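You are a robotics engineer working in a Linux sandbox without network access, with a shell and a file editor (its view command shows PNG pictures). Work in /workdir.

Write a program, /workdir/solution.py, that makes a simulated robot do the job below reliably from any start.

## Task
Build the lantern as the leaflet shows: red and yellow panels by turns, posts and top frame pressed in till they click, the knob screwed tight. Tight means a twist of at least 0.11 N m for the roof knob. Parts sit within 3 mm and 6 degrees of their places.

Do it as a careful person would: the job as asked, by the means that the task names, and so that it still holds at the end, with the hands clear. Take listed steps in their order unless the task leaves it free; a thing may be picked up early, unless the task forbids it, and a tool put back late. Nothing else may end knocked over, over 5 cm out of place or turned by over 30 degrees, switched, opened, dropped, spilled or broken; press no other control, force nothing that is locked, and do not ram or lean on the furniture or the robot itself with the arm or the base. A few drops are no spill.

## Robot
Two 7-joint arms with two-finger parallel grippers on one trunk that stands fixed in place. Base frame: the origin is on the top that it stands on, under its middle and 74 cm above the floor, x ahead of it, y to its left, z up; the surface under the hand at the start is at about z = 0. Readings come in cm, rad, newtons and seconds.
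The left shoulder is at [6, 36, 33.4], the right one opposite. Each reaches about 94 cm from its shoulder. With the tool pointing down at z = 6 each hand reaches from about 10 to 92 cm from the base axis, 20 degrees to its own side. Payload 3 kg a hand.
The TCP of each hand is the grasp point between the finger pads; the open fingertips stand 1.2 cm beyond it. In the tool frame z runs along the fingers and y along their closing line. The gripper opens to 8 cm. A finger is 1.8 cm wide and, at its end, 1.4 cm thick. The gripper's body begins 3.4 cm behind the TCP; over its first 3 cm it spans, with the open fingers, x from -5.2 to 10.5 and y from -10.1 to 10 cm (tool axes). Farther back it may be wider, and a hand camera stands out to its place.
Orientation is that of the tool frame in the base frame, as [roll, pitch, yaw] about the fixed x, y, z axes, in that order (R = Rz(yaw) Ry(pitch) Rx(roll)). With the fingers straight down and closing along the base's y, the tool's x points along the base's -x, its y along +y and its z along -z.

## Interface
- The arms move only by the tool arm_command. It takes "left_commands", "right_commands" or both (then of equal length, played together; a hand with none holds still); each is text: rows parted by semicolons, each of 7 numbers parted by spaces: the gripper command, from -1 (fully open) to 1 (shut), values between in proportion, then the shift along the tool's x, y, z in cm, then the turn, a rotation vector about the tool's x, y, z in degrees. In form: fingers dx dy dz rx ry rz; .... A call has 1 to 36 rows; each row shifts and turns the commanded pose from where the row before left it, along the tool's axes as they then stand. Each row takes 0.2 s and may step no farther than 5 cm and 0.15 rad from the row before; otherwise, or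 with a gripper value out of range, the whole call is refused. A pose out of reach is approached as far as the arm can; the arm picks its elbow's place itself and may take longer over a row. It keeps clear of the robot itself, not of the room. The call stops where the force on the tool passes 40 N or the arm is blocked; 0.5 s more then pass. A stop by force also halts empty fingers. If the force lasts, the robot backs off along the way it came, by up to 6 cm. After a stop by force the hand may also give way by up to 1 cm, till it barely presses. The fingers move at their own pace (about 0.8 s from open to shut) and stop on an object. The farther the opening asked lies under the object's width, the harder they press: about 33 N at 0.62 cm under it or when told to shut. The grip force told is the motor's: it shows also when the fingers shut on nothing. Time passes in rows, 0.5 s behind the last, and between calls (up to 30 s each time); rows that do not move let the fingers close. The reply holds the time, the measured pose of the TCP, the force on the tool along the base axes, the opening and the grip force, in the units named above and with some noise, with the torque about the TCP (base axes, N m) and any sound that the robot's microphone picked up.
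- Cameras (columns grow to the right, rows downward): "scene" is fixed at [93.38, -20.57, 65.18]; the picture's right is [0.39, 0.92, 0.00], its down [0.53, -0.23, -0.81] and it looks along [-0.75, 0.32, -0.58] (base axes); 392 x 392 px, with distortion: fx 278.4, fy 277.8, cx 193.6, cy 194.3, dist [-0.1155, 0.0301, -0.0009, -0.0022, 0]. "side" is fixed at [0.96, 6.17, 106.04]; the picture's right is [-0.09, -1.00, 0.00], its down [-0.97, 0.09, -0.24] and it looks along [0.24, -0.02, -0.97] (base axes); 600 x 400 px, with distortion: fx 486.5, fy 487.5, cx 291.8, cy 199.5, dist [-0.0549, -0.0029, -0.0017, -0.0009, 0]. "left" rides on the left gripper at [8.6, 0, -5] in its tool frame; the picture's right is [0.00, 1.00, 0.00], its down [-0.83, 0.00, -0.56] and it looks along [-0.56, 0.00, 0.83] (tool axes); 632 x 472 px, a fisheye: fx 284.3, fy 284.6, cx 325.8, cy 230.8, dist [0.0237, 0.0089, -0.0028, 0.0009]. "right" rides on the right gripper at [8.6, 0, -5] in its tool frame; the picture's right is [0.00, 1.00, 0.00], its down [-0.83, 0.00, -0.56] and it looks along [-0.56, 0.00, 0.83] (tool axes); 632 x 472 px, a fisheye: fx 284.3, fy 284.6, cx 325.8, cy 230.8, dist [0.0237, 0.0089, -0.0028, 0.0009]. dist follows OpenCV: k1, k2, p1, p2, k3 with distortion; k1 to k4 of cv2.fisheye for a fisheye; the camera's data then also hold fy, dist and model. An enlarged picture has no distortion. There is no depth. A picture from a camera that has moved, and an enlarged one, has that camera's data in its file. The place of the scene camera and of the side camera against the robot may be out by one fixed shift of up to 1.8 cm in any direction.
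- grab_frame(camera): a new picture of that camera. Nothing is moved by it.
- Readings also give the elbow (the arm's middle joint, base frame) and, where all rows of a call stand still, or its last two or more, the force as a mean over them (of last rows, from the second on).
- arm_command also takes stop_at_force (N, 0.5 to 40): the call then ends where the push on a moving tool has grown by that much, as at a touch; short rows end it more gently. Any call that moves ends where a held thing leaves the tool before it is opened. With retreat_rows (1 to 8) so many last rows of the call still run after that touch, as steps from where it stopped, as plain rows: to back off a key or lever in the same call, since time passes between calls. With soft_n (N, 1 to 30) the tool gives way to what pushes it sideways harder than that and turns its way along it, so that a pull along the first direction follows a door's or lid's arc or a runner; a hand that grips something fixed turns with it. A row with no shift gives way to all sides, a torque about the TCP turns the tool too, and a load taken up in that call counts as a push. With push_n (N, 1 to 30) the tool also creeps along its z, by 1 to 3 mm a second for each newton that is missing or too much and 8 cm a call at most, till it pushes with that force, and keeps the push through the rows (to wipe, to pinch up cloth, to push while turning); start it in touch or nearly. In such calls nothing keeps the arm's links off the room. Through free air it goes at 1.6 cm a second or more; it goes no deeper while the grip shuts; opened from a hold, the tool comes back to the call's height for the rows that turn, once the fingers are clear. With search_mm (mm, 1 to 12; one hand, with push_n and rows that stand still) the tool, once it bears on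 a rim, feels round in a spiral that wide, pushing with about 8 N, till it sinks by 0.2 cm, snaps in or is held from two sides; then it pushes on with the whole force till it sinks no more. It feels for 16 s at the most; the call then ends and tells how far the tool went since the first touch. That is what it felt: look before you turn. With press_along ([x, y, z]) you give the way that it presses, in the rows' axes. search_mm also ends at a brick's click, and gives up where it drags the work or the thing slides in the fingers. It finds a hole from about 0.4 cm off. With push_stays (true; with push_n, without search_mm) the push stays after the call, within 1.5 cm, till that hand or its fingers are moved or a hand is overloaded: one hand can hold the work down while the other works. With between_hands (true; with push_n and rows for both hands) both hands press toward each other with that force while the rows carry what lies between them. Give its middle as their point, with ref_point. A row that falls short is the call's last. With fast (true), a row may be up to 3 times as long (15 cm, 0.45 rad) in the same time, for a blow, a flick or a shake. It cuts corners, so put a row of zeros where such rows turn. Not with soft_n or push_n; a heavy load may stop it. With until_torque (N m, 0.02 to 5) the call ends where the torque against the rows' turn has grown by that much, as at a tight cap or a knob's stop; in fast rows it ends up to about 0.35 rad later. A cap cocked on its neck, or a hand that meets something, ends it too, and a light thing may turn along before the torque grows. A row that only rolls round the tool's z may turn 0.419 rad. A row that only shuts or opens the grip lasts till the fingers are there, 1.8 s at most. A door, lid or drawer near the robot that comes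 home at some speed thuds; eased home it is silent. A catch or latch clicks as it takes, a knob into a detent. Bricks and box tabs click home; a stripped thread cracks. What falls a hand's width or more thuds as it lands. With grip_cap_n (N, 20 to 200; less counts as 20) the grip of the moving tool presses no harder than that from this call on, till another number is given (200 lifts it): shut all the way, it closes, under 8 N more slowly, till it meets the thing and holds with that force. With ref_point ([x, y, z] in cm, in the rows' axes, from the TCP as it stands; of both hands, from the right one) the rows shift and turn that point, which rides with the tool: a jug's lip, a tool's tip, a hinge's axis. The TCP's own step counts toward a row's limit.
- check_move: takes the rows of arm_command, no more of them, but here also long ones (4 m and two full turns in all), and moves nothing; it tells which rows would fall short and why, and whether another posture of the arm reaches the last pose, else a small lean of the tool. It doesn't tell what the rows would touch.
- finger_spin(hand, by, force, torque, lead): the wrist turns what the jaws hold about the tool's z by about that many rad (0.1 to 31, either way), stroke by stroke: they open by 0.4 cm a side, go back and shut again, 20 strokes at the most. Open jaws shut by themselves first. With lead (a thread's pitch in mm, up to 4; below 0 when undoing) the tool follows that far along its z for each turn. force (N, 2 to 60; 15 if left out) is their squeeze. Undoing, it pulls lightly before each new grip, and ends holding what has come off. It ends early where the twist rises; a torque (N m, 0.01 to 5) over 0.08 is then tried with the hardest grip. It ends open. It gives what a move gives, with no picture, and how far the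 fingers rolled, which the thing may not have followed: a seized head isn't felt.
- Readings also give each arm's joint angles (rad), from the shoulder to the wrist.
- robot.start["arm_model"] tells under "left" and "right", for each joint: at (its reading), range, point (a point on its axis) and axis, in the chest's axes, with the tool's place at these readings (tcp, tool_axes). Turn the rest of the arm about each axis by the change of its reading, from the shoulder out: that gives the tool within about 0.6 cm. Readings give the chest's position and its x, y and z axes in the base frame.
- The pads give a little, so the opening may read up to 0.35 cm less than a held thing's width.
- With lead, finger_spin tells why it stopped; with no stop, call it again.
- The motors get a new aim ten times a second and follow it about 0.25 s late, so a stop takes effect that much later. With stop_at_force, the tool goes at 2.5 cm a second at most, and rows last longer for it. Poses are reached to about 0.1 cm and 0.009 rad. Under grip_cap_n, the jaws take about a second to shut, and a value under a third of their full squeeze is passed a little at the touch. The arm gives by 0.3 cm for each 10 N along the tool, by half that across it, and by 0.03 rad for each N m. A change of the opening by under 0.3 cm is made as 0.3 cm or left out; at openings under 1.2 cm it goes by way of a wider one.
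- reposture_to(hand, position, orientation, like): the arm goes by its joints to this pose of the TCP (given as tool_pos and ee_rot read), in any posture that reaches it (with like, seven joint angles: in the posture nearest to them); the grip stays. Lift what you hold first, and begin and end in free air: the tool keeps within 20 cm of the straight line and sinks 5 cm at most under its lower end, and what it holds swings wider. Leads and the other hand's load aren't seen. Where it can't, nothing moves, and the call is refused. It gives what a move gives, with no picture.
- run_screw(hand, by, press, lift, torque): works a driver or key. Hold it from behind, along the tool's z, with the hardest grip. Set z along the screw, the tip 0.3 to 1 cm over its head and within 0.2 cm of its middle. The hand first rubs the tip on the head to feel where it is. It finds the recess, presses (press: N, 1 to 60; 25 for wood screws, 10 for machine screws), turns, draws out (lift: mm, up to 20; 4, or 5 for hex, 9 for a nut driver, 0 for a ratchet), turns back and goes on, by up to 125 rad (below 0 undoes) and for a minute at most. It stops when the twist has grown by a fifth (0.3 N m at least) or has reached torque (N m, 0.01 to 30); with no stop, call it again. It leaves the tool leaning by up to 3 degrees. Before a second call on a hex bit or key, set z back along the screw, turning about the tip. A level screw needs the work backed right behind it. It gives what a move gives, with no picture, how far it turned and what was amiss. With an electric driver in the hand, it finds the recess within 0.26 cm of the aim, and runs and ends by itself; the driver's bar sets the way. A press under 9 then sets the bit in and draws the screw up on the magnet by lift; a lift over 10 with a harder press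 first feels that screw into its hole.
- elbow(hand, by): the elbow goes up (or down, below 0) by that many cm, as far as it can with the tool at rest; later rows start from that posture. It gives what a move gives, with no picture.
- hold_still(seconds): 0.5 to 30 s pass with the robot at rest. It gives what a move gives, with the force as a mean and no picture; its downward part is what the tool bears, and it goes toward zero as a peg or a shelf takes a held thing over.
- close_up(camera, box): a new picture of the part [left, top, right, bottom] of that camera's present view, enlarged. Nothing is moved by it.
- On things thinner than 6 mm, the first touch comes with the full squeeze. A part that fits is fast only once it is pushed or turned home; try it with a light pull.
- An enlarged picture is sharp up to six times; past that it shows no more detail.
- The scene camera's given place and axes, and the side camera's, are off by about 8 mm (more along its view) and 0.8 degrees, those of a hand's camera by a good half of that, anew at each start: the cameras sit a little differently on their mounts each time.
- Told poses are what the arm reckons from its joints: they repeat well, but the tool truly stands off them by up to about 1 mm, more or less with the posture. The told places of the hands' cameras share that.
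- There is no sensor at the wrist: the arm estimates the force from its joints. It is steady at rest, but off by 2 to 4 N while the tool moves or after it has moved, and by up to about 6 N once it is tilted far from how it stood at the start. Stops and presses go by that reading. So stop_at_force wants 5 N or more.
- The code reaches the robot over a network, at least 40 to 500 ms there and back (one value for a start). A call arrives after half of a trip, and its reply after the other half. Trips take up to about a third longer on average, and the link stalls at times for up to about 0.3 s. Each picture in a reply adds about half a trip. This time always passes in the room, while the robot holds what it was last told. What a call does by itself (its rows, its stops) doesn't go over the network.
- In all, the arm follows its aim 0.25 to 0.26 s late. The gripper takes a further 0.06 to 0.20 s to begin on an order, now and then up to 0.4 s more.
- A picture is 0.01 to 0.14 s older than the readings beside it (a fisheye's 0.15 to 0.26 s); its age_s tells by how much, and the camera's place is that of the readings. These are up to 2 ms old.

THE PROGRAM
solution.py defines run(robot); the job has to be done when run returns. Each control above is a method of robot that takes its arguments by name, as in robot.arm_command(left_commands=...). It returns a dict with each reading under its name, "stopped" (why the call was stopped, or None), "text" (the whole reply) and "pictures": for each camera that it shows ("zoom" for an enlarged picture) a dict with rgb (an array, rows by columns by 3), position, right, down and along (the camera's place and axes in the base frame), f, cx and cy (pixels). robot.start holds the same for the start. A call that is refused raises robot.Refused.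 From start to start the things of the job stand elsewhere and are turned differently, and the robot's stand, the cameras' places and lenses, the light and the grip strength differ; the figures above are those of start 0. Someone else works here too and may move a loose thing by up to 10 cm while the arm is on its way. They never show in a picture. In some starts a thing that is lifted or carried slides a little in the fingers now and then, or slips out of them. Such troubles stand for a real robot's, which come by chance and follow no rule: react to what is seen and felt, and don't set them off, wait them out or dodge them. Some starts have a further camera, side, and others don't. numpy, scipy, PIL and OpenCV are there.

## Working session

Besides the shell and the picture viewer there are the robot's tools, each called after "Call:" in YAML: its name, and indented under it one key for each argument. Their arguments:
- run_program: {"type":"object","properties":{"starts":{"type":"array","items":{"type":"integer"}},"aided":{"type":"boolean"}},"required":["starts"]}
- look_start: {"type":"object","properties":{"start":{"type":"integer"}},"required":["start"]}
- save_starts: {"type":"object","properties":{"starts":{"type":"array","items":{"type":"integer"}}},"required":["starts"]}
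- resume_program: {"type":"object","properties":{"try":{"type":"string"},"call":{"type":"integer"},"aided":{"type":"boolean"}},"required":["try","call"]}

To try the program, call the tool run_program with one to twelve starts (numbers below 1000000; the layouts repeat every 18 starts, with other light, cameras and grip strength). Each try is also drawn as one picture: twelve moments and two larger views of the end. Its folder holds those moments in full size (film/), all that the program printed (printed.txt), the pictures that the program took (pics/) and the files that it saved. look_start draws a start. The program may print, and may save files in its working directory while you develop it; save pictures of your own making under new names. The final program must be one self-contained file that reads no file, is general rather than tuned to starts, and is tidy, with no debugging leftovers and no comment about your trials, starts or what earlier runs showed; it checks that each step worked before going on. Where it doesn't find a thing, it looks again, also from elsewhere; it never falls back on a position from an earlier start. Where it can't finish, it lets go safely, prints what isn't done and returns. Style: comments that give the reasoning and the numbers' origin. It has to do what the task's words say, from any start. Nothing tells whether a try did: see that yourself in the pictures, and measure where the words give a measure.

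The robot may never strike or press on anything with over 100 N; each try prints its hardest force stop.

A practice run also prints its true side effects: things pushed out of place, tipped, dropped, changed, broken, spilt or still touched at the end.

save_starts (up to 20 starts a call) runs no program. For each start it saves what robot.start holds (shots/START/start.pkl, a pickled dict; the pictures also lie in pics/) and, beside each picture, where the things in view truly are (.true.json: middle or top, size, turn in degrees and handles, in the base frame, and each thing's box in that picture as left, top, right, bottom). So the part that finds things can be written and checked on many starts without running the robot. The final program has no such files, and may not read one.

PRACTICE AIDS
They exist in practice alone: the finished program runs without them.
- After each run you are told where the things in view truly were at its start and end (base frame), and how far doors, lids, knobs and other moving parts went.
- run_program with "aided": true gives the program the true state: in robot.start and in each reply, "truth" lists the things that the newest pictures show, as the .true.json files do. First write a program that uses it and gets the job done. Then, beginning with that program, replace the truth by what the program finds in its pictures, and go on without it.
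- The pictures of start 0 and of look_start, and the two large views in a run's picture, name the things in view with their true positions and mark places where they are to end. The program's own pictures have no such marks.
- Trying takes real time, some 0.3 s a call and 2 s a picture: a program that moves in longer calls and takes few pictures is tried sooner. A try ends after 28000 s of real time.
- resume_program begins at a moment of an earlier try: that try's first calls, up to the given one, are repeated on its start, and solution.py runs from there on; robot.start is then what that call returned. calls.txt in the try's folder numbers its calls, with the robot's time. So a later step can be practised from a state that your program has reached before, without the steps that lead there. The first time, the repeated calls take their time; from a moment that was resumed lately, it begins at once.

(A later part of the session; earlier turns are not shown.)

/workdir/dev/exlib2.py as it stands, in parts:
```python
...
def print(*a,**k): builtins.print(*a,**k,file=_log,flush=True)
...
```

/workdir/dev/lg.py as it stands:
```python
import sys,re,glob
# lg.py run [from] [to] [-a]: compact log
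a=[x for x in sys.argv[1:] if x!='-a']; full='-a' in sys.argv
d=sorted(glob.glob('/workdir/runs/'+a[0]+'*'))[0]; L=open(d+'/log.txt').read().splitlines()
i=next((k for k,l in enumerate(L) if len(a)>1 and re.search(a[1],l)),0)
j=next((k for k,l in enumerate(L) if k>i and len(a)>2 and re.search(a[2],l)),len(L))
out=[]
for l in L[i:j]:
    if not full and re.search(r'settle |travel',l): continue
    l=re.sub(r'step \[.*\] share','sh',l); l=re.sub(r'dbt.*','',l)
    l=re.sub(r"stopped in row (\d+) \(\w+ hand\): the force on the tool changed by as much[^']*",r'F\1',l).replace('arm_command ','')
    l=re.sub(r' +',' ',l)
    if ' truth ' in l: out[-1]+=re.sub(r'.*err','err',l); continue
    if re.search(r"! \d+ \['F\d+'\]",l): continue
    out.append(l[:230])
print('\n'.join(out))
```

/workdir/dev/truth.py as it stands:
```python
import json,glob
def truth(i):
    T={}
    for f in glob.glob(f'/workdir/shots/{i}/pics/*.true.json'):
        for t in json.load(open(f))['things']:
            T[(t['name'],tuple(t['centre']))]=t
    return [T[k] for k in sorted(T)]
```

```bash
cd /workdir; python3 dev/lg.py 034_start43 "===== knob" | cut -c1-200 | sed -n 120,175p; cd runs/034_start43; python3 -c "
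import cv2, numpy as np
ims=[cv2.imread('fit%03d.jpg'%n) for n in (114,126,127,129,132)]
W=max(i.shape[1] for i in ims)
rows=[np.pad(i,((0,0),(0,W-i.shape[1]),(0,0))) for i in ims[:2]]
r=np.hstack([ims[2],ims[3]]); rows.append(np.pad(r,((0,0),(0,max(0,W-r.shape[1])),(0,0)))[:,:W])
im=np.vstack(rows); print(im.shape); cv2.imwrite('/tmp/a.png',cv2.resize(im,None,fx=0.75,fy=0.75))"
```

```text
1772 fit#167 knob framed (12.55 -24.23 0.53 T58.1 y60.3) sh 0.37 n54 err [-13.87 -16.49 -5.77] tilt 0 yaw -12.0
1772 identify knob (12.55 -24.23 0.53 T58.1 y60.3) 0.367 0.697 #167
1778 twisted [ 0.157 -0.84 -0.787 2.456 -0.567 1.381 0.471]
1781 UNTWIST left (41.98 64.01 40.03 t0.3 h-23 y47) [-0.635 -0.319 -0.021 2.238 -0.012 1.227 0.173]
1787 inspect knob (13.16 -24.20 0.00 T0.0 y-9.7) 0.666
1788 fit#168 knob framed (13.44 -24.37 -0.03 T0.1 y-9.0) sh 0.25 n35 err [-14.56 -16.27 -5.43] tilt 0 yaw -12.0
1789 fit#169 knob framed (14.39 -24.40 1.27 t90.1 h3 y-177) sh 0.20 n42 err [-15.51 -16.38 -6.03] tilt 0 yaw -12.0
1789 fit#170 knob framed (13.63 -24.45 -0.10 T16.1 y-7.9) sh 0.29 n47 err [-14.86 -16.17 -5.58] tilt 0 yaw -12.0
1789 fit#171 knob framed (12.50 -23.92 0.61 T64.2 y-80.3) sh 0.35 n64 err [-14.01 -16.65 -5.86] tilt 0 yaw -12.0
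1789 identify knob (13.44 -24.37 -0.03 T0.1 y-9.0) 0.252 0.532 #171
1812 search knob (13.30 -24.16 0.00 T0.0 y-6.1) 0.647
1824 inspect knob (13.13 -24.18 0.00 T0.0 y-13.3) 0.676
1833 inspect knob (13.15 -24.18 0.00 T0.0 y-9.3) 0.712
1834 fit#172 knob framed (13.14 -24.30 0.04 T0.1 y-10.8) sh 0.27 n22 err [-14.86 -16.2 -5.36] tilt 0 yaw -12.0
1835 fit#173 knob framed (14.41 -24.38 1.29 t90.1 h3 y-177) sh 0.20 n28 err [-15.49 -16.36 -6.01] tilt 0 yaw -12.0
1835 fit#174 knob framed (13.37 -24.28 0.43 T7.8 y-6.7) sh 0.32 n29 err [-14.89 -16.14 -4.98] tilt 0 yaw -12.0
1835 fit#175 knob framed (12.33 -24.29 0.26 T65.5 y71.2) sh 0.50 n70 err [-14.04 -16.77 -6.25] tilt 0 yaw -12.0
1835 identify knob (12.33 -24.29 0.26 T65.5 y71.2) 0.504 0.631 #175
1841 twisted [ 0.154 -0.84 -0.789 2.461 -0.567 1.381 0.469]
1844 UNTWIST left (42.01 63.99 39.93 t0.3 h43 y47) [-0.642 -0.316 -0.017 2.234 -0.005 1.229 0.168]
1849 inspect knob (13.14 -24.20 0.00 T0.0 y-8.3) 0.662
1851 fit#176 knob framed (13.43 -24.39 -0.01 T0.0 y4.9) sh 0.23 n32 err [-14.57 -16.29 -5.41] tilt 0 yaw -12.0
1851 fit#177 knob framed (14.12 -25.48 1.29 t90.0 h-60 y120) sh 0.20 n38 err [-14.84 -15.74 -6.01] tilt 0 yaw -12.0
1851 fit#178 knob framed (13.83 -25.26 1.50 t72.9 h-60 y115) sh 0.22 n39 err [-15.08 -15.59 -6.36] tilt 0 yaw -12.0
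1851 fit#179 knob framed (12.27 -24.24 0.46 T68.3 y55.2) sh 0.32 n58 err [-14.07 -16.72 -6.14] tilt 0 yaw -12.0
1851 identify knob (12.27 -24.24 0.46 T68.3 y55.2) 0.32 0.599 #179
1875 search knob (13.29 -24.16 0.00 T0.0 y-5.8) 0.646
1883 inspect knob (13.12 -24.15 0.00 T0.0 y-12.8) 0.681
1893 inspect knob (13.18 -24.19 0.00 T0.0 y-10.5) 0.716
1894 fit#180 knob framed (13.16 -24.28 0.03 T0.1 y-12.8) sh 0.25 n20 err [-14.85 -16.18 -5.37] tilt 0 yaw -12.0
1894 fit#181 knob framed (13.39 -25.29 1.27 t90.0 h-81 y99) sh 0.20 n28 err [-14.9 -15.32 -6.03] tilt 0 yaw -12.0
1895 fit#182 knob framed (13.09 -25.30 0.60 T71.2 y124.9) sh 0.26 n32 err [-14.82 -15.4 -6.09] tilt 0 yaw -12.0
1895 fit#183 knob framed (12.79 -23.61 2.51 t64.3 h139 y148) sh 0.48 n70 err [-13.91 -16.62 -5.62] tilt 0 yaw -12.0
1895 identify knob (12.79 -23.61 2.51 t64.3 h139 y148) 0.479 0.714 #183
1901 twisted [ 0.305 -0.949 -0.873 2.442 -0.672 1.463 0.572]
1904 UNTWIST left (42.06 64.05 40.02 t0.1 h-144 y47) [-0.641 -0.319 -0.019 2.238 -0.005 1.222 0.166]
1910 inspect knob (13.18 -24.18 0.00 T0.0 y-10.8) 0.667
1912 fit#184 knob framed (13.41 -24.40 -0.02 T0.0 y-8.9) sh 0.27 n37 err [-14.59 -16.3 -5.42] tilt 0 yaw -12.0
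1912 fit#185 knob framed (14.12 -25.49 1.28 t90.0 h-58 y122) sh 0.21 n42 err [-14.88 -15.78 -6.03] tilt 0 yaw -12.0
1912 fit#186 knob framed (13.87 -24.60 -0.14 T21.7 y-9.5) sh 0.26 n42 err [-14.74 -16.14 -5.67] tilt 0 yaw -12.0
1913 fit#187 knob framed (12.42 -23.65 1.55 t85.9 h146 y-6) sh 0.77 n152 err [-14.01 -16.61 -5.89] tilt 0 yaw -12.0
1913 identify knob (12.42 -23.65 1.55 t85.9 h146 y-6) 0.772 0.551 #187
1919 way? 32.7 right (14.10 -24.38 2.67 t46.2 h12 y-3) -> (37.61 -53.98 2.41 t30.0 h-30 y150) False right hand would fall short: row 7 (row 7: the arm would meet the robot's body; short by 4.1 cm and 
1926 way? 33.9 left (14.10 -24.38 2.67 t46.2 h12 y-3) -> (34.61 24.02 3.01 t30.0 h-30 y150) False left hand would fall short: row 7 (row 7: the arm would meet the robot's body; short by 4.8 cm and 0.0
1931 way? 37.0 left (13.73 -24.93 1.98 t30.3 h19 y-154) -> (35.28 25.41 2.28 t15.0 h-30 y-30) True left hand would fall short: row 12 (row 12: the arm would meet the robot's body; short by 1.6 cm and 
1937 way? 37.0 left (13.73 -24.93 1.98 t30.3 h19 y-154) -> (35.81 24.58 2.28 t15.0 h-60 y-60) True left hand would fall short: row 12 (row 12: the arm would meet the robot's body; short by 1.6 cm and 
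1942 way? 37.1 left (13.73 -24.93 1.98 t30.3 h19 y-154) -> (33.07 22.39 2.44 t30.0 h-30 y150) True left hand would fall short: row 12 (row 12: the arm would meet the robot's body; short by 1.6 cm and 
1946 way? 37.1 left (13.73 -24.93 1.98 t30.3 h19 y-154) -> (33.85 22.14 2.43 t15.0 h-0 y180) True left hand would fall short: row 12 (row 12: the arm would meet the robot's body; short by 1.6 cm and 0
1949 way? 38.6 right (14.07 -24.55 1.95 t30.3 h64 y-109) -> (38.48 -55.16 1.74 t0.0 h-124 y-120) False right hand would fall short: row 12, 13 (row 12: the arm would meet the robot's body; short by 5.
1953 way? 38.9 left (13.73 -24.93 1.92 t20.4 h15 y-154) -> (35.24 25.43 2.24 t25.0 h-30 y-30) False left hand would fall short: row 12 (row 12: the arm would meet the robot's body; short by 7.0 cm and
1957 way? 39.1 left (13.99 -24.71 1.86 t20.4 h45 y-124) -> (35.21 25.46 2.20 t25.0 h-30 y-30) False left hand would fall short: row 11 (row 11: the arm would meet the robot's body; short by 0.7 cm and
1959 way? 40.0 left (13.99 -24.71 1.76 t10.8 h34 y-124) -> (35.09 25.54 2.18 t20.0 h-30 y-30) False left hand would fall short: row 8, 9, 10, 11 (row 8: the arm would meet the other arm; short by 2.1 
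1962 way? 40.9 right (13.73 -24.93 1.98 t30.3 h19 y-154) -> (38.47 -55.17 1.77 t0.0 h-148 y-120) False right hand would fall short: row 10, 11, 12 (row 10: joint 4, 7 at its end (1 is at the shoulder)
1966 way? 41.3 left (13.88 -24.83 1.89 t20.4 h30 y-139) -> (35.23 25.45 2.22 t25.0 h-30 y-30) False left hand would fall short: row 10 (row 10: the arm would meet the robot's body; short by 3.5 cm and
1967 WAY 42.0 left (14.07 -24.55 1.95 t30.3 h64 y-109) -> (35.26 25.42 2.26 t15.0 h-30 y-30) False 3.8
1972 fit#188 knob (12.44 -23.59 1.52 t85.9 h145 y-7) sh 0.54 n37 err [-14. -16.57 -5.91] tilt 0 yaw -12.0
(1896, 1896, 3)
```

View /tmp/a.png

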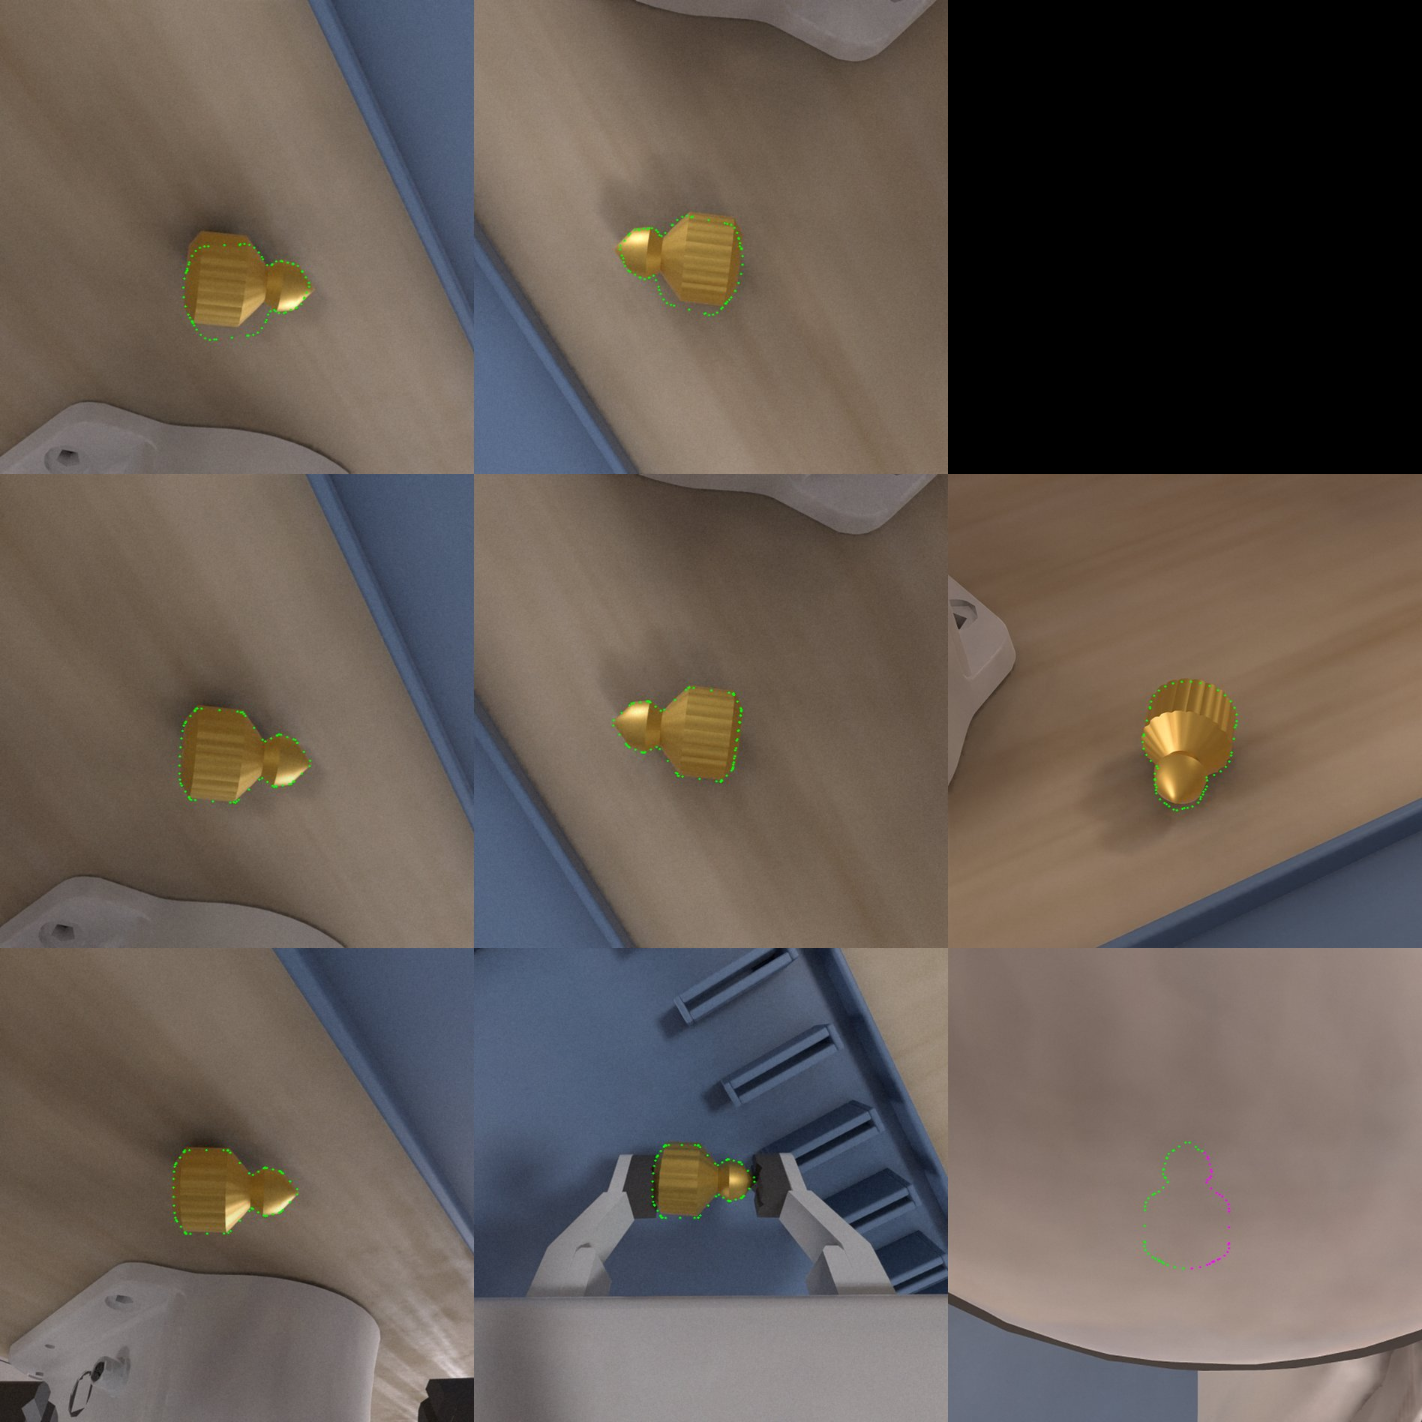

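```bash
cd /workdir; cat dev/rf.py dev/cp.py dev/t8.py; ls dev; grep -h "identify knob" runs/03*/log.txt | awk '{$1="";print}' | sort | uniq | awk '$(NF-2)>0.7' | head -40
```

```text
exec(open('/workdir/dev/t1.py').read())
KINDS={k.name:k for k in (BASE,HOLDER,CANDLE,POST,RED,YELLOW,FRAME,ROOF,KNOB)}
def rdir(r): return glob.glob('/workdir/runs/%03d_*'%r)[0] if isinstance(r,int) else glob.glob('/workdir/runs/'+r)[0]
def lf(r,n):
    d=rdir(r); f=pickle.load(open(f'{d}/fit{n:03d}.pkl','rb'))
    pics=[p for p in sorted(glob.glob(d+'/pics/*.png'),key=lambda p:int(os.path.basename(p).split('_')[0])) if not os.path.basename(p).startswith('000')]
    vs=[]
    for w in f['views']:
        v=View(dict(w['meta'],rgb=cv2.imread(pics[w['number']-1])[...,::-1].copy()),np.zeros(6)); v.pose=w['pose']; v.eye=v.pose[:3,3]; v.blockers=w['blockers']; v.truth=w['truth']; v.tool=w['tool']; vs.append(v)
    f['vs']=vs; return f
def resid(kind,pose,v,spheres=NO_BALLS,reach=8):
    "per point: local point, residual in cm (outward +), strength"
    m=kind.outline(apply(inverse(pose),v.eye[None])[0]); P=apply(pose,m.points)
    ok=v.inside(v.project(P))&~hidden(v.eye,P,np.vstack([spheres,v.blockers])); m=chosen(m,ok)
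    px,ah,ou=(v.project(apply(pose,m.points+.01*d)) for d in (0,m.along,m.across))
    n=unit((ah-px)[:,::-1]*[1,-1]); n*=np.sign(((ou-px)*n).sum(1))[:,None]
    r=edge_responses(v,px,n,m.contrast,reach,kind.signed); k=r.argmax(1)
    sc=v.picture['f']/length(apply(pose,m.points)-v.eye)
    return m.points,(k*.5-reach)/sc,r.max(1),px,n,sc
def show(kind,pose,v,spheres=NO_BALLS,gain=1.3):
    im=np.clip(v.picture['rgb']*gain,0,255).astype(np.uint8); P,e,s,px,n,sc=resid(kind,pose,v,spheres,4)
    for p,ee,ss,k in zip(px,e,s,sc):
        cv2.circle(im,tuple(int(a) for a in p*16),14,(0,255,0) if ss>EDGE_MIN and abs(ee*k)<1.5 else (0,255,255) if ss>EDGE_MIN else (255,0,255),-1,cv2.LINE_AA,4)
    return im
exec(open('/workdir/dev/t1.py').read())
import glob
K={k.name:k for k in (TRAY,LEAFLET,BASE,HOLDER,CANDLE,POST,RED,YELLOW,FRAME,ROOF,KNOB)}
class R: start=pickle.load(open('/workdir/shots/0/start.pkl','rb'))
def restore(run,call):
    cp=pickle.load(open('/workdir/runs/%s/cp%04d.pkl'%(run,call),'rb'))
    b=Builder(R()); t=b.table; b.link.readings.update(cp['readings'])
    k=dict(K); k['lantern']=Lantern(tuple((K[n],np.array(p)) for n,p in cp['parts']))
    for n,p,known,sd in cp['things']:
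        t.things.append(Thing(k[n],np.array(p),known)); t.things[-1].set_down=sd
    t.lantern=t.of(k['lantern'])[0]; t.stands={K[n]:list(np.array(v)) for n,v in cp['stands'].items()}; t.stands[YELLOW]=t.stands[RED]
    for arm,(m,c,f,busy) in zip(b.arms,cp['arms']): arm.mount,arm.table,arm.fingers=np.array(m),np.array(c),f
    return b
exec(open('/workdir/dev/t1.py').read())
# planner dry run with a fake robot
W=pickle.load(open('/workdir/dev/worlds.pkl','rb')); TR=pickle.load(open('/workdir/dev/truth.pkl','rb'))
K={k.name:k for k in (TRAY,LEAFLET,BASE,HOLDER,CANDLE,POST,RED,YELLOW,FRAME,ROOF,KNOB)}
class R: 
    start=pickle.load(open('/workdir/shots/0/start.pkl','rb'))
Arm.reaches=lambda s,p:True
Planner.use=lambda s,a:None
_note=note
def note(*a):
    if a[0]=='WAY': _note(*a)
def world(l):
    b=Builder(R()); tb=b.table; tb.things=[Thing(K[n],p,K[n] in (POST,RED,YELLOW,TRAY,LEAFLET,BASE)) for n,p in W[l]]
    tb.lantern=tb.of(BASE)[0]; tb.lantern.kind=Lantern()
    tb.of(CANDLE)[0].pose=tpose(TR[l]['battery candle'][0])
    sl=[t.pose for t in tb.of(RED)+tb.of(YELLOW)]; tb.stands={POST:[t.pose for t in tb.of(POST)],RED:sl,YELLOW:sl}
    return b
def dry(b,kind,seats):
    tb=b.table
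    for rep in range(5):
        th=max(tb.of(kind),key=lambda t:(not tb.racked(t) or t.set_down>0,t.pose[0,3]))
        free=[s for s in seats if not tb.lantern.kind.has(kind,s)]
        print('%-8s'%kind.name[:8],end='')
        try: w=b.planner.choose(th,free); seat=w.seat
        except AttributeError as e: print('FAIL',e,describe(th.pose)); seat=free[0]
        if seat is not None:
            tb.things.remove(th); tb.lantern.kind=Lantern((*tb.lantern.kind.parts,(kind,seat))); return
        th.pose=w.goal; th.set_down+=1
        if kind is KNOB and w.goal[2,2]>.8: th.pose=shift(*w.goal[:2,3],tb.floor(w.goal[None,:3,3])[0])
if __name__=='__main__':
  for l in map(int,sys.argv[1:]):
    b=world(l); print('LAYOUT',l)
    for kind,seats in STEPS:
        for _ in seats: dry(b,kind,seats)
all.py
build.py
cal.pkl
collect.py
cp.py
ed.py
exlib.py
exlib2.py
geo.py
harness.txt
kin.py
lg.py
lg.sh
m1.py
m2.py
m3.py
m4.py
m5.py
m6.py
m7.py
m8.py
m9.py
mont.py
mount0r.npy
mount16l.npy
mount16r.npy
probe1.txt
rf.py
stops.pkl
t1.py
t2.py
t3.py
t4.py
t5.py
t6.py
t7.py
t8.py
t9.py
truth.pkl
truth.py
v1.py
v2.py
v3.py
worlds.pkl
 identify knob (12.42 -23.65 1.55 t85.9 h146 y-6) 0.772 0.551 #187
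 identify knob (12.72 -23.37 1.50 t85.9 h142 y143) 0.851 0.625 #126
 identify knob (13.65 -12.39 1.27 t89.9 h164 y-16) 0.936 0.593 #85
 identify knob (15.82 -21.57 1.27 t89.8 h-3 y177) 0.918 0.58 #106
 identify knob (16.62 -30.81 1.86 t90.0 h-148 y32) 0.923 0.602 #105
 identify knob (17.55 -19.20 1.95 t90.0 h117 y-63) 0.936 0.522 #88
 identify knob (20.97 -25.53 1.87 t89.9 h129 y-51) 0.928 0.614 #87
 identify knob (22.10 -25.85 1.90 t90.0 h-112 y68) 0.947 0.514 #80
 identify knob (23.05 24.44 2.56 t66.9 h-74 y109) 0.879 0.65 #100
 identify knob (26.50 -25.14 1.88 t90.1 h-96 y84) 0.933 0.597 #80
 identify knob (27.75 23.87 0.59 T0.1 y23.2) 0.988 0.654 #112
 identify knob (27.79 32.87 0.60 T0.1 y12.1) 1.0 0.674 #99
 identify knob (30.94 -29.96 0.60 T0.1 y-8.7) 1.0 0.644 #134
 identify knob (30.96 -29.91 0.60 T0.1 y19.4) 0.95 0.676 #99
 identify knob (30.96 -29.98 0.60 T0.0 y-8.7) 0.962 0.662 #138
 identify knob (30.96 -30.00 0.59 T0.1 y-10.0) 0.937 0.66 #87
 identify knob (30.98 -29.97 0.60 T0.0 y-7.7) 0.987 0.681 #130
 identify knob (31.00 -29.92 0.61 T0.1 y20.0) 0.975 0.734 #91
 identify knob (31.00 -29.95 0.60 T0.1 y-6.0) 0.975 0.629 #103
 identify knob (31.00 -29.96 0.61 T0.1 y21.0) 0.951 0.726 #107
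 identify knob (31.00 -29.99 0.60 T0.0 y-9.0) 1.0 0.651 #126
 identify knob (31.02 -29.95 0.60 T0.1 y-5.2) 0.988 0.709 #122
 identify knob (31.03 -29.94 0.60 T0.0 y-7.6) 0.949 0.662 #118
 identify knob (31.03 -29.95 0.60 T0.1 y-4.8) 0.975 0.657 #95
 identify knob (31.03 -29.98 0.60 T0.1 y-5.1) 0.963 0.665 #114
 identify knob (31.22 -39.01 0.59 T0.0 y17.5) 0.95 0.745 #105
 identify knob (33.93 -26.99 1.87 t89.8 h30 y-150) 0.891 0.619 #135
 identify knob (33.94 -26.96 1.87 t89.8 h30 y-150) 0.886 0.594 #131
 identify knob (33.95 -26.94 1.86 t89.8 h30 y-150) 0.885 0.59 #123
 identify knob (33.95 -26.95 1.87 t89.8 h30 y-150) 0.871 0.604 #139
 identify knob (33.96 -27.05 1.87 t89.8 h30 y-150) 0.878 0.611 #147
 identify knob (33.96 24.07 0.57 T0.0 y20.4) 0.975 0.729 #215
 identify knob (33.98 -27.05 1.87 t89.8 h30 y-150) 0.879 0.626 #111
 identify knob (33.99 -26.98 1.87 t89.8 h30 y-150) 0.877 0.626 #119
 identify knob (34.00 -26.96 1.87 t89.8 h30 y-150) 0.863 0.629 #127
 identify knob (34.00 -26.96 1.88 t89.8 h30 y-150) 0.912 0.637 #143
 identify knob (34.09 -27.06 1.86 t89.8 h31 y-149) 0.899 0.602 #107
 identify knob (34.11 -26.95 1.87 t89.8 h30 y-150) 0.891 0.617 #115
 identify knob (34.17 18.17 1.89 t89.9 h-37 y143) 0.96 0.639 #101
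 identify knob (35.24 23.31 1.86 t90.0 h-122 y58) 0.958 0.595 #211
```

```bash
cd /workdir; for s in 44 41; do python3 dev/lg.py 034_start$s "SETBACK" | cut -c1-170 | head -40; echo; done; ls runs/034_start44/pics | head; ls runs/034_start44/pics | wc -l; cat runs/034_start44/pics/$(ls runs/034_start44/pics | grep json | sed -n 30p)
```

```text
 553 SETBACK the red panel slipped out
 553 ===== red panel (36.57 40.75 0.15 t90.0 h-180 y45) 555.0 call 403
 560 inspect red panel (38.01 35.07 0.75 t90.0 h110 y-25) 0.305
 567 inspect red panel (34.54 25.49 0.75 t90.0 h179 y44) 0.35
 568 fit#46 red panel framed (39.81 26.34 0.60 T0.1 y-7.8) sh 0.13 n14 err [ 3.5 -14.25 -0. ] tilt 2 yaw -90.0
 568 fit#47 red panel framed (39.47 26.24 12.71 t0.1 h-140 y-3) sh 0.15 n14 err [ 3.17 -14.35 1.11] tilt 2 yaw -90.0
 568 fit#48 red panel framed (36.69 27.82 0.76 t90.0 h131 y165) sh 0.14 n16 err [ 6.27 11.14 -6.55] tilt 0 yaw -151.0
 568 fit#49 red panel framed (45.15 19.08 0.75 t90.1 h-46 y-162) sh 0.12 n15 err [ 7.3 10.5 -6.54] tilt 0 yaw -151.0
 569 fit#50 red panel framed (35.50 27.48 -0.14 T77.4 y47.8) sh 0.11 n13 err [ 5.68 11.62 -6.24] tilt 0 yaw -151.0
 569 fit#51 red panel framed (44.62 20.23 2.74 t75.4 h-39 y4) sh 0.16 n20 err [ 6.48 11.08 -5.95] tilt 0 yaw -151.0
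 569 fit#52 red panel framed (41.27 18.71 1.56 T74.5 y41.0) sh 0.34 n39 err [ 3.29 9.71 -4.27] tilt 0 yaw -151.0
 569 fit#53 red panel framed (32.51 26.47 4.91 t74.1 h138 y-13) sh 0.36 n39 err [ 2.47 10.46 -3.9 ] tilt 0 yaw -151.0
 569 identify red panel (32.51 26.47 4.91 t74.1 h138 y-13) 0.361 -0.021 #53
 574 inspect red panel (34.55 25.61 0.75 t90.0 h179 y44) 0.305
 576 fit#54 red panel framed (37.93 27.87 0.59 T0.2 y83.5) sh 0.17 n22 err [ 1.65 -12.75 -0.01] tilt 2 yaw -90.0
 576 fit#55 red panel framed (37.96 27.85 12.69 t0.2 h-52 y83) sh 0.22 n25 err [ 1.65 -12.73 1.09] tilt 2 yaw -90.0
 576 fit#56 red panel framed (34.05 25.06 0.81 t89.7 h-149 y-36) sh 0.22 n40 err [ 2.45 -12.68 -5.32] tilt 2 yaw -90.0
 576 fit#57 red panel framed (44.66 31.53 0.78 t89.9 h31 y83) sh 0.19 n37 err [ 3.66 -11.94 -5.33] tilt 2 yaw -90.0
 576 fit#58 red panel framed (36.27 23.32 0.91 t93.7 h-129 y-148) sh 0.15 n31 err [ 3.41 -13. -4.84] tilt 2 yaw -90.0
 576 fit#59 red panel framed (43.92 32.59 1.67 t82.6 h47 y-163) sh 0.13 n25 err [ 3.89 -11.99 -5.14] tilt 2 yaw -90.0
 577 fit#60 red panel framed (36.18 19.30 2.47 t86.1 h-115 y80) sh 0.24 n52 err [ 4.51 11.76 -5.2 ] tilt 0 yaw -151.0
 577 fit#61 red panel framed (41.03 29.91 2.26 t89.1 h66 y62) sh 0.23 n51 err [ 4.75 12.41 -5.13] tilt 0 yaw -151.0
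 577 identify red panel (34.05 25.06 0.81 t89.7 h-149 y-36) 0.219 0.065 #61
 596 search red panel (35.69 26.78 0.75 t90.0 h153 y18) 0.273
 606 twisted [ 0.269 -0.846 -0.661 2.644 -0.499 1.265 -2.667]
 610 UNTWIST left (42.00 51.95 40.01 t0.1 h-62 y28) [-0.407 -0.518 -0.007 2.409 -0.007 1.251 0.08 ]
 616 search red panel (33.43 -0.21 2.55 t90.0 h-139 y86) 0.251
 641 search red panel (36.32 29.22 0.75 t90.0 h127 y-8) 0.218
 653 twisted [ 0.534 -1.044 -0.84 2.618 -0.71 1.422 -2.466]
 656 UNTWIST right (41.98 -52.06 40.01 t0.1 h-170 y-28) [-0.424 -0.517 0.003 2.407 0.003 1.25 0.07 ]
 669 search red panel (38.82 7.79 2.40 T0.0 y87.0) 0.263

 111 SETBACK the red panel slipped out
 111 ===== red panel (23.95 -10.38 0.15 t90.0 h-180 y45) 161.2 call 87
 117 inspect red panel (39.45 2.79 0.00 T0.0 y-9.5) 0.576
 124 inspect red panel (40.64 3.58 0.60 T0.0 y88.2) 0.619
 126 fit#10 red panel framed (40.72 3.70 0.62 T0.6 y90.2) sh 0.17 n20 err [-0.03 -3.6 2.12] tilt 89 yaw -90.0
 126 fit#11 red panel framed (40.55 3.51 12.71 t0.4 h-170 y88) sh 0.25 n30 err [-0.11 -3.78 3.21] tilt 89 yaw -90.0
 126 fit#12 red panel framed (48.52 6.95 0.74 t90.1 h9 y-111) sh 0.13 n18 err [ 2.39 -1.24 -3.25] tilt 89 yaw -90.0
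 126 fit#13 red panel framed (36.63 5.87 0.85 t90.0 h-179 y-7) sh 0.24 n36 err [ 1.43 -1.38 -3.15] tilt 89 yaw -90.0
 126 fit#14 red panel framed (36.59 5.89 0.85 t90.0 h-180 y0) sh 0.36 n44 err [ 1.39 -1.41 -3.14] tilt 89 yaw -90.0
 126 fit#15 red panel framed (48.52 5.90 0.87 t89.8 h0 y1) sh 0.33 n42 err [ 2.32 -1.41 -3.15] tilt 89 yaw -90.0
 126 fit#16 red panel framed (38.86 2.04 1.76 T27.0 y-63.7) sh 0.20 n29 err [-0.67 -3.06 2.67] tilt 89 yaw -90.0
 126 fit#17 red panel framed (40.86 7.54 12.12 t32.8 h71 y-77) sh 0.31 n46 err [-0.8 -2.59 3.49] tilt 89 yaw -90.0
 127 identify red panel (36.59 5.89 0.85 t90.0 h-180 y0) 0.358 0.27 #17
 133 inspect red panel (48.56 4.47 0.75 t90.0 h-24 y-159) 0.454
 135 fit#18 red panel framed (40.80 4.33 0.63 T0.5 y93.3) sh 0.26 n47 err [ 0.07 -2.93 2.13] tilt 89 yaw -90.0
 135 fit#19 red panel framed (40.70 4.04 12.73 t0.7 h165 y94) sh 0.26 n48 err [ 0.06 -3.28 3.23] tilt 89 yaw -90.0
 135 fit#20 red panel framed (36.13 6.58 0.77 t90.1 h175 y65) sh 0.14 n29 err [ 0.91 -1.18 -3.22] tilt 89 yaw -90.0
 136 fit#21 red panel framed (47.66 6.18 0.77 t90.0 h-0 y93) sh 0.21 n42 err [ 1.46 -1.07 -3.23] tilt 89 yaw -90.0
 136 fit#22 red panel framed (40.64 5.80 0.46 T16.0 y105.0) sh 0.23 n42 err [ 0.78 -2.76 1.75] tilt 89 yaw -90.0
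 136 fit#23 red panel framed (43.08 3.50 12.09 t18.2 h-49 y106) sh 0.18 n39 err [ 1.25 -2.51 2.86] tilt 89 yaw -90.0
 137 fit#24 red panel framed (40.30 2.13 1.27 T61.7 y38.5) sh 0.29 n60 err [ 0.66 -0.44 -0.12] tilt 89 yaw -90.0
 137 fit#25 red panel framed (42.65 12.02 7.28 t61.6 h77 y69) sh 0.29 n47 err [0.89 0. 0.66] tilt 89 yaw -90.0
 137 identify red panel (40.80 4.33 0.63 T0.5 y93.3) 0.26 0.237 #25
 161 search red panel (41.41 14.72 0.75 t90.0 h93 y-42) 0.422
 161 twisted [ 1.173 -1.012 -0.613 2.676 -0.513 1.408 -2.145]
 166 UNTWIST right (42.02 -23.95 40.03 t0.1 h62 y23) [ 0.318 -0.564 0.005 2.442 0.002 1.264 -0.086]
 170 inspect red panel (44.03 12.61 0.75 t90.0 h67 y-68) 0.621
 177 inspect red panel (45.49 9.93 0.75 t90.0 h2 y-133) 0.563
 179 fit#26 red panel framed (43.11 10.44 0.62 T0.5 y4.0) sh 0.28 n33 err [2.36 3.13 2.12] tilt 89 yaw -90.0
 179 fit#27 red panel framed (42.35 10.32 12.69 t0.2 h96 y3) sh 0.10 n12 err [1.65 3.01 3.19] tilt 89 yaw -90.0
 179 fit#28 red panel framed (44.31 6.46 0.76 t90.0 h-29 y169) sh 0.15 n20 err [-1.19 1.84 -3.24] tilt 89 yaw -90.0
 179 fit#29 red panel framed (33.29 12.80 0.76 t89.9 h151 y-107) sh 0.13 n18 err [-2.62 2.81 -3.24] tilt 89 yaw -90.0
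 179 fit#30 red panel framed (41.82 9.33 2.46 T18.3 y10.6) sh 0.28 n33 err [2.6 2.92 3.68] tilt 89 yaw -90.0
 180 fit#31 red panel framed (44.32 11.55 13.87 t21.1 h49 y15) sh 0.17 n20 err [2.31 2.76 4.74] tilt 89 yaw -90.0
 180 fit#32 red panel framed (41.53 2.41 1.78 T44.4 y-131.7) sh 0.26 n39 err [ 0.22 -1.09 1.71] tilt 89 yaw -90.0
 180 fit#33 red panel framed (40.40 10.03 9.85 t41.8 h97 y-117) sh 0.20 n30 err [ 0.15 -0.91 1.75] tilt 89 yaw -90.0
 180 identify red panel (43.11 10.44 0.62 T0.5 y4.0) 0.275 0.153 #33
 180 twisted [ 0.281 0.243 0.611 2.14 -0.192 0.81 -1.604]
 184 UNTWIST right (41.98 7.38 40.00 t0.3 h-172 y50) [ 0.265 0.009 0.616 1.885 -0.007 1.248 0.005]
 184 twisted [ 0.265 0.009 0.616 1.885 -0.007 1.248 0.005]

000_left.json
000_left.png
000_right.json
000_right.png
000_scene.json
000_scene.png
000_side.json
000_side.png
013_left.json
013_left.png
154
{"position": [32.91, 16.91, 21.84], "right": [-0.8649, -0.502, 0.0038], "down": [-0.3224, 0.5614, 0.7621], "along": [-0.3847, 0.6579, -0.6474], "f": 1065.2, "cx": 210.9, "cy": 560.9, "age_s": 0.187}
```

```bash
cd /workdir; grep -hE "FORCED|identify|SETBACK" runs/034_start40/log.txt runs/034_start51/log.txt | cut -c1-130 | head -60; cat dev/t1.py; grep -l "slipped out" runs/0*/printed.txt | wc -l; grep -H "slipped out" runs/0*/printed.txt; ls runs | wc -l
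```

```text
 107 identify candle holder (25.06 -6.91 -0.05 T0.3 y-20.4) 0.892 0.885 #10
 122 FORCED DROP candle holder (35.66 -8.78 5.83 T0.5 y4.6)
 126 SETBACK the candle holder slipped out
 142 identify candle holder (35.66 -8.64 2.39 T0.4 y-9.0) 0.744 0.507 #19
 151 identify candle holder (35.67 -8.64 2.40 T0.3 y3.8) 0.726 0.653 #27
 227 identify candle (12.19 11.36 -0.07 T0.1 y20.7) 0.888 0.952 #35
 240 FORCED DROP candle (33.77 5.86 6.15 T0.2 y15.6)
 244 SETBACK the candle slipped out
 264 identify candle (33.68 5.66 0.59 T0.2 y-17.0) 0.814 0.593 #38
 314 FORCED DROP post (46.76 -31.71 6.03 T0.3 y29.5)
 319 SETBACK the post slipped out
 331 identify post (48.09 -18.43 0.59 t90.0 h155 y-25) 0.352 -0.316 #51
 341 identify post (55.23 -21.74 0.63 t89.8 h-25 y-25) 0.975 0.22 #53
 111 FORCED DROP post (44.15 -30.76 6.09 T0.1 y162.5)
 120 SETBACK the post slipped out
 137 identify post (42.73 1.62 3.69 t90.7 h82 y73) 0.166 0.135 #15
 150 identify post (42.90 0.82 3.27 t91.2 h81 y-96) 0.161 0.125 #23
 192 identify post (43.43 -30.43 1.11 T82.3 y77.9) 0.987 0.882 #29
 292 SETBACK the lantern can't be made out
import sys,glob,pickle,time
import os
_p=[open(f).read() for f in sorted(glob.glob('/workdir/src/*.py'))]; _p.insert(1,open('/workdir/src/0_dev.txt').read().replace('open("log.txt", "w")','sys.stdout'))
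open('/workdir/dev/all.py','w').write(''.join(_p)); exec(compile(''.join(_p),'/workdir/dev/all.py','exec'))
np.set_printoptions(precision=3,suppress=True,linewidth=170)
def rundir(l): return glob.glob(f'/workdir/runs/00[89]_start{l+18}')[0]
def ld(f,m=np.zeros(6)):
    d=pickle.load(open(f,'rb')); v=View(d['pic'],m); v.S=d['S']; v.hand=d['hand']; v.truth=d.get('truth') or d['S'].get('truth')
    v.tool=shift(*v.S[v.hand+'_tool_pos']); v.tool[:3,:3]=Rotation.from_euler('xyz',v.S[v.hand+'_ee_rot']).as_matrix(); return v
def draw(v,kind,pose,gain=1.3):
    im=np.clip(v.picture['rgb']*gain,0,255).astype(np.uint8)
    e=kind.outline(apply(inverse(pose),v.eye[None])[0])
    for p in v.project(apply(pose,e.points)):
        if abs(p).max()<5000: cv2.circle(im,tuple(int(a) for a in p*16),14,(0,255,0),-1,cv2.LINE_AA,4)
    return im
def save(ims,cols=3,scale=1,f='/workdir/view/a.png'):
    H=max(i.shape[0] for i in ims); W=max(i.shape[1] for i in ims)
    ims=[np.pad(i,((0,H-i.shape[0]),(0,W-i.shape[1]),(0,0))) for i in ims]; cols=min(cols,len(ims))
    ims+=[ims[0]*0]*(-len(ims)%cols)
    im=np.vstack([np.hstack(ims[k:k+cols]) for k in range(0,len(ims),cols)])
    cv2.imwrite(f,cv2.resize(im,None,fx=scale,fy=scale,interpolation=cv2.INTER_AREA)[...,::-1])
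sys.path.insert(0,'/workdir/dev')
from truth import truth
def tpose(t): return shift(*t['centre'][:2],t['foot_top_z'][0])@turn('z',t['yaw'])
import os
CAL=pickle.load(open('/workdir/dev/cal.pkl','rb')) if os.path.exists('/workdir/dev/cal.pkl') else None
def sv(l,n): return ld(f'{rundir(l)}/{n}.pkl',CAL[l,n[0]][0])
def rect(v,T,xs,ys,step=2,gain=1.4):
    from geo import grid
    P=apply(T,np.stack([*np.meshgrid(xs,ys),np.zeros((len(ys),len(xs)))],-1))
    u=v.project(P).astype(np.float32)
    return grid(cv2.remap(v.picture['rgb'],u[...,0],u[...,1],cv2.INTER_CUBIC),xs,ys,step,gain)
10
runs/022_start16/printed.txt:the candle holder slipped out; trying again
runs/031_start50/printed.txt:Trying again: the red panel slipped out.
runs/031_start52/printed.txt:Trying again: the candle holder slipped out.
runs/032_start52/printed.txt:Trying again: the top frame slipped out.
runs/032_start60/printed.txt:Trying again: the knob slipped out.
runs/032_start60/printed.txt:Trying again: the knob slipped out.
runs/034_start40/printed.txt:Trying again: the candle holder slipped out.
runs/034_start40/printed.txt:Trying again: the candle slipped out.
runs/034_start40/printed.txt:Trying again: the post slipped out.
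runs/034_start41/printed.txt:Trying again: the red panel slipped out.
runs/034_start43/printed.txt:Trying again: the candle holder slipped out.
runs/034_start44/printed.txt:Trying again: the red panel slipped out.
runs/034_start51/printed.txt:Trying again: the post slipped out.
72
```

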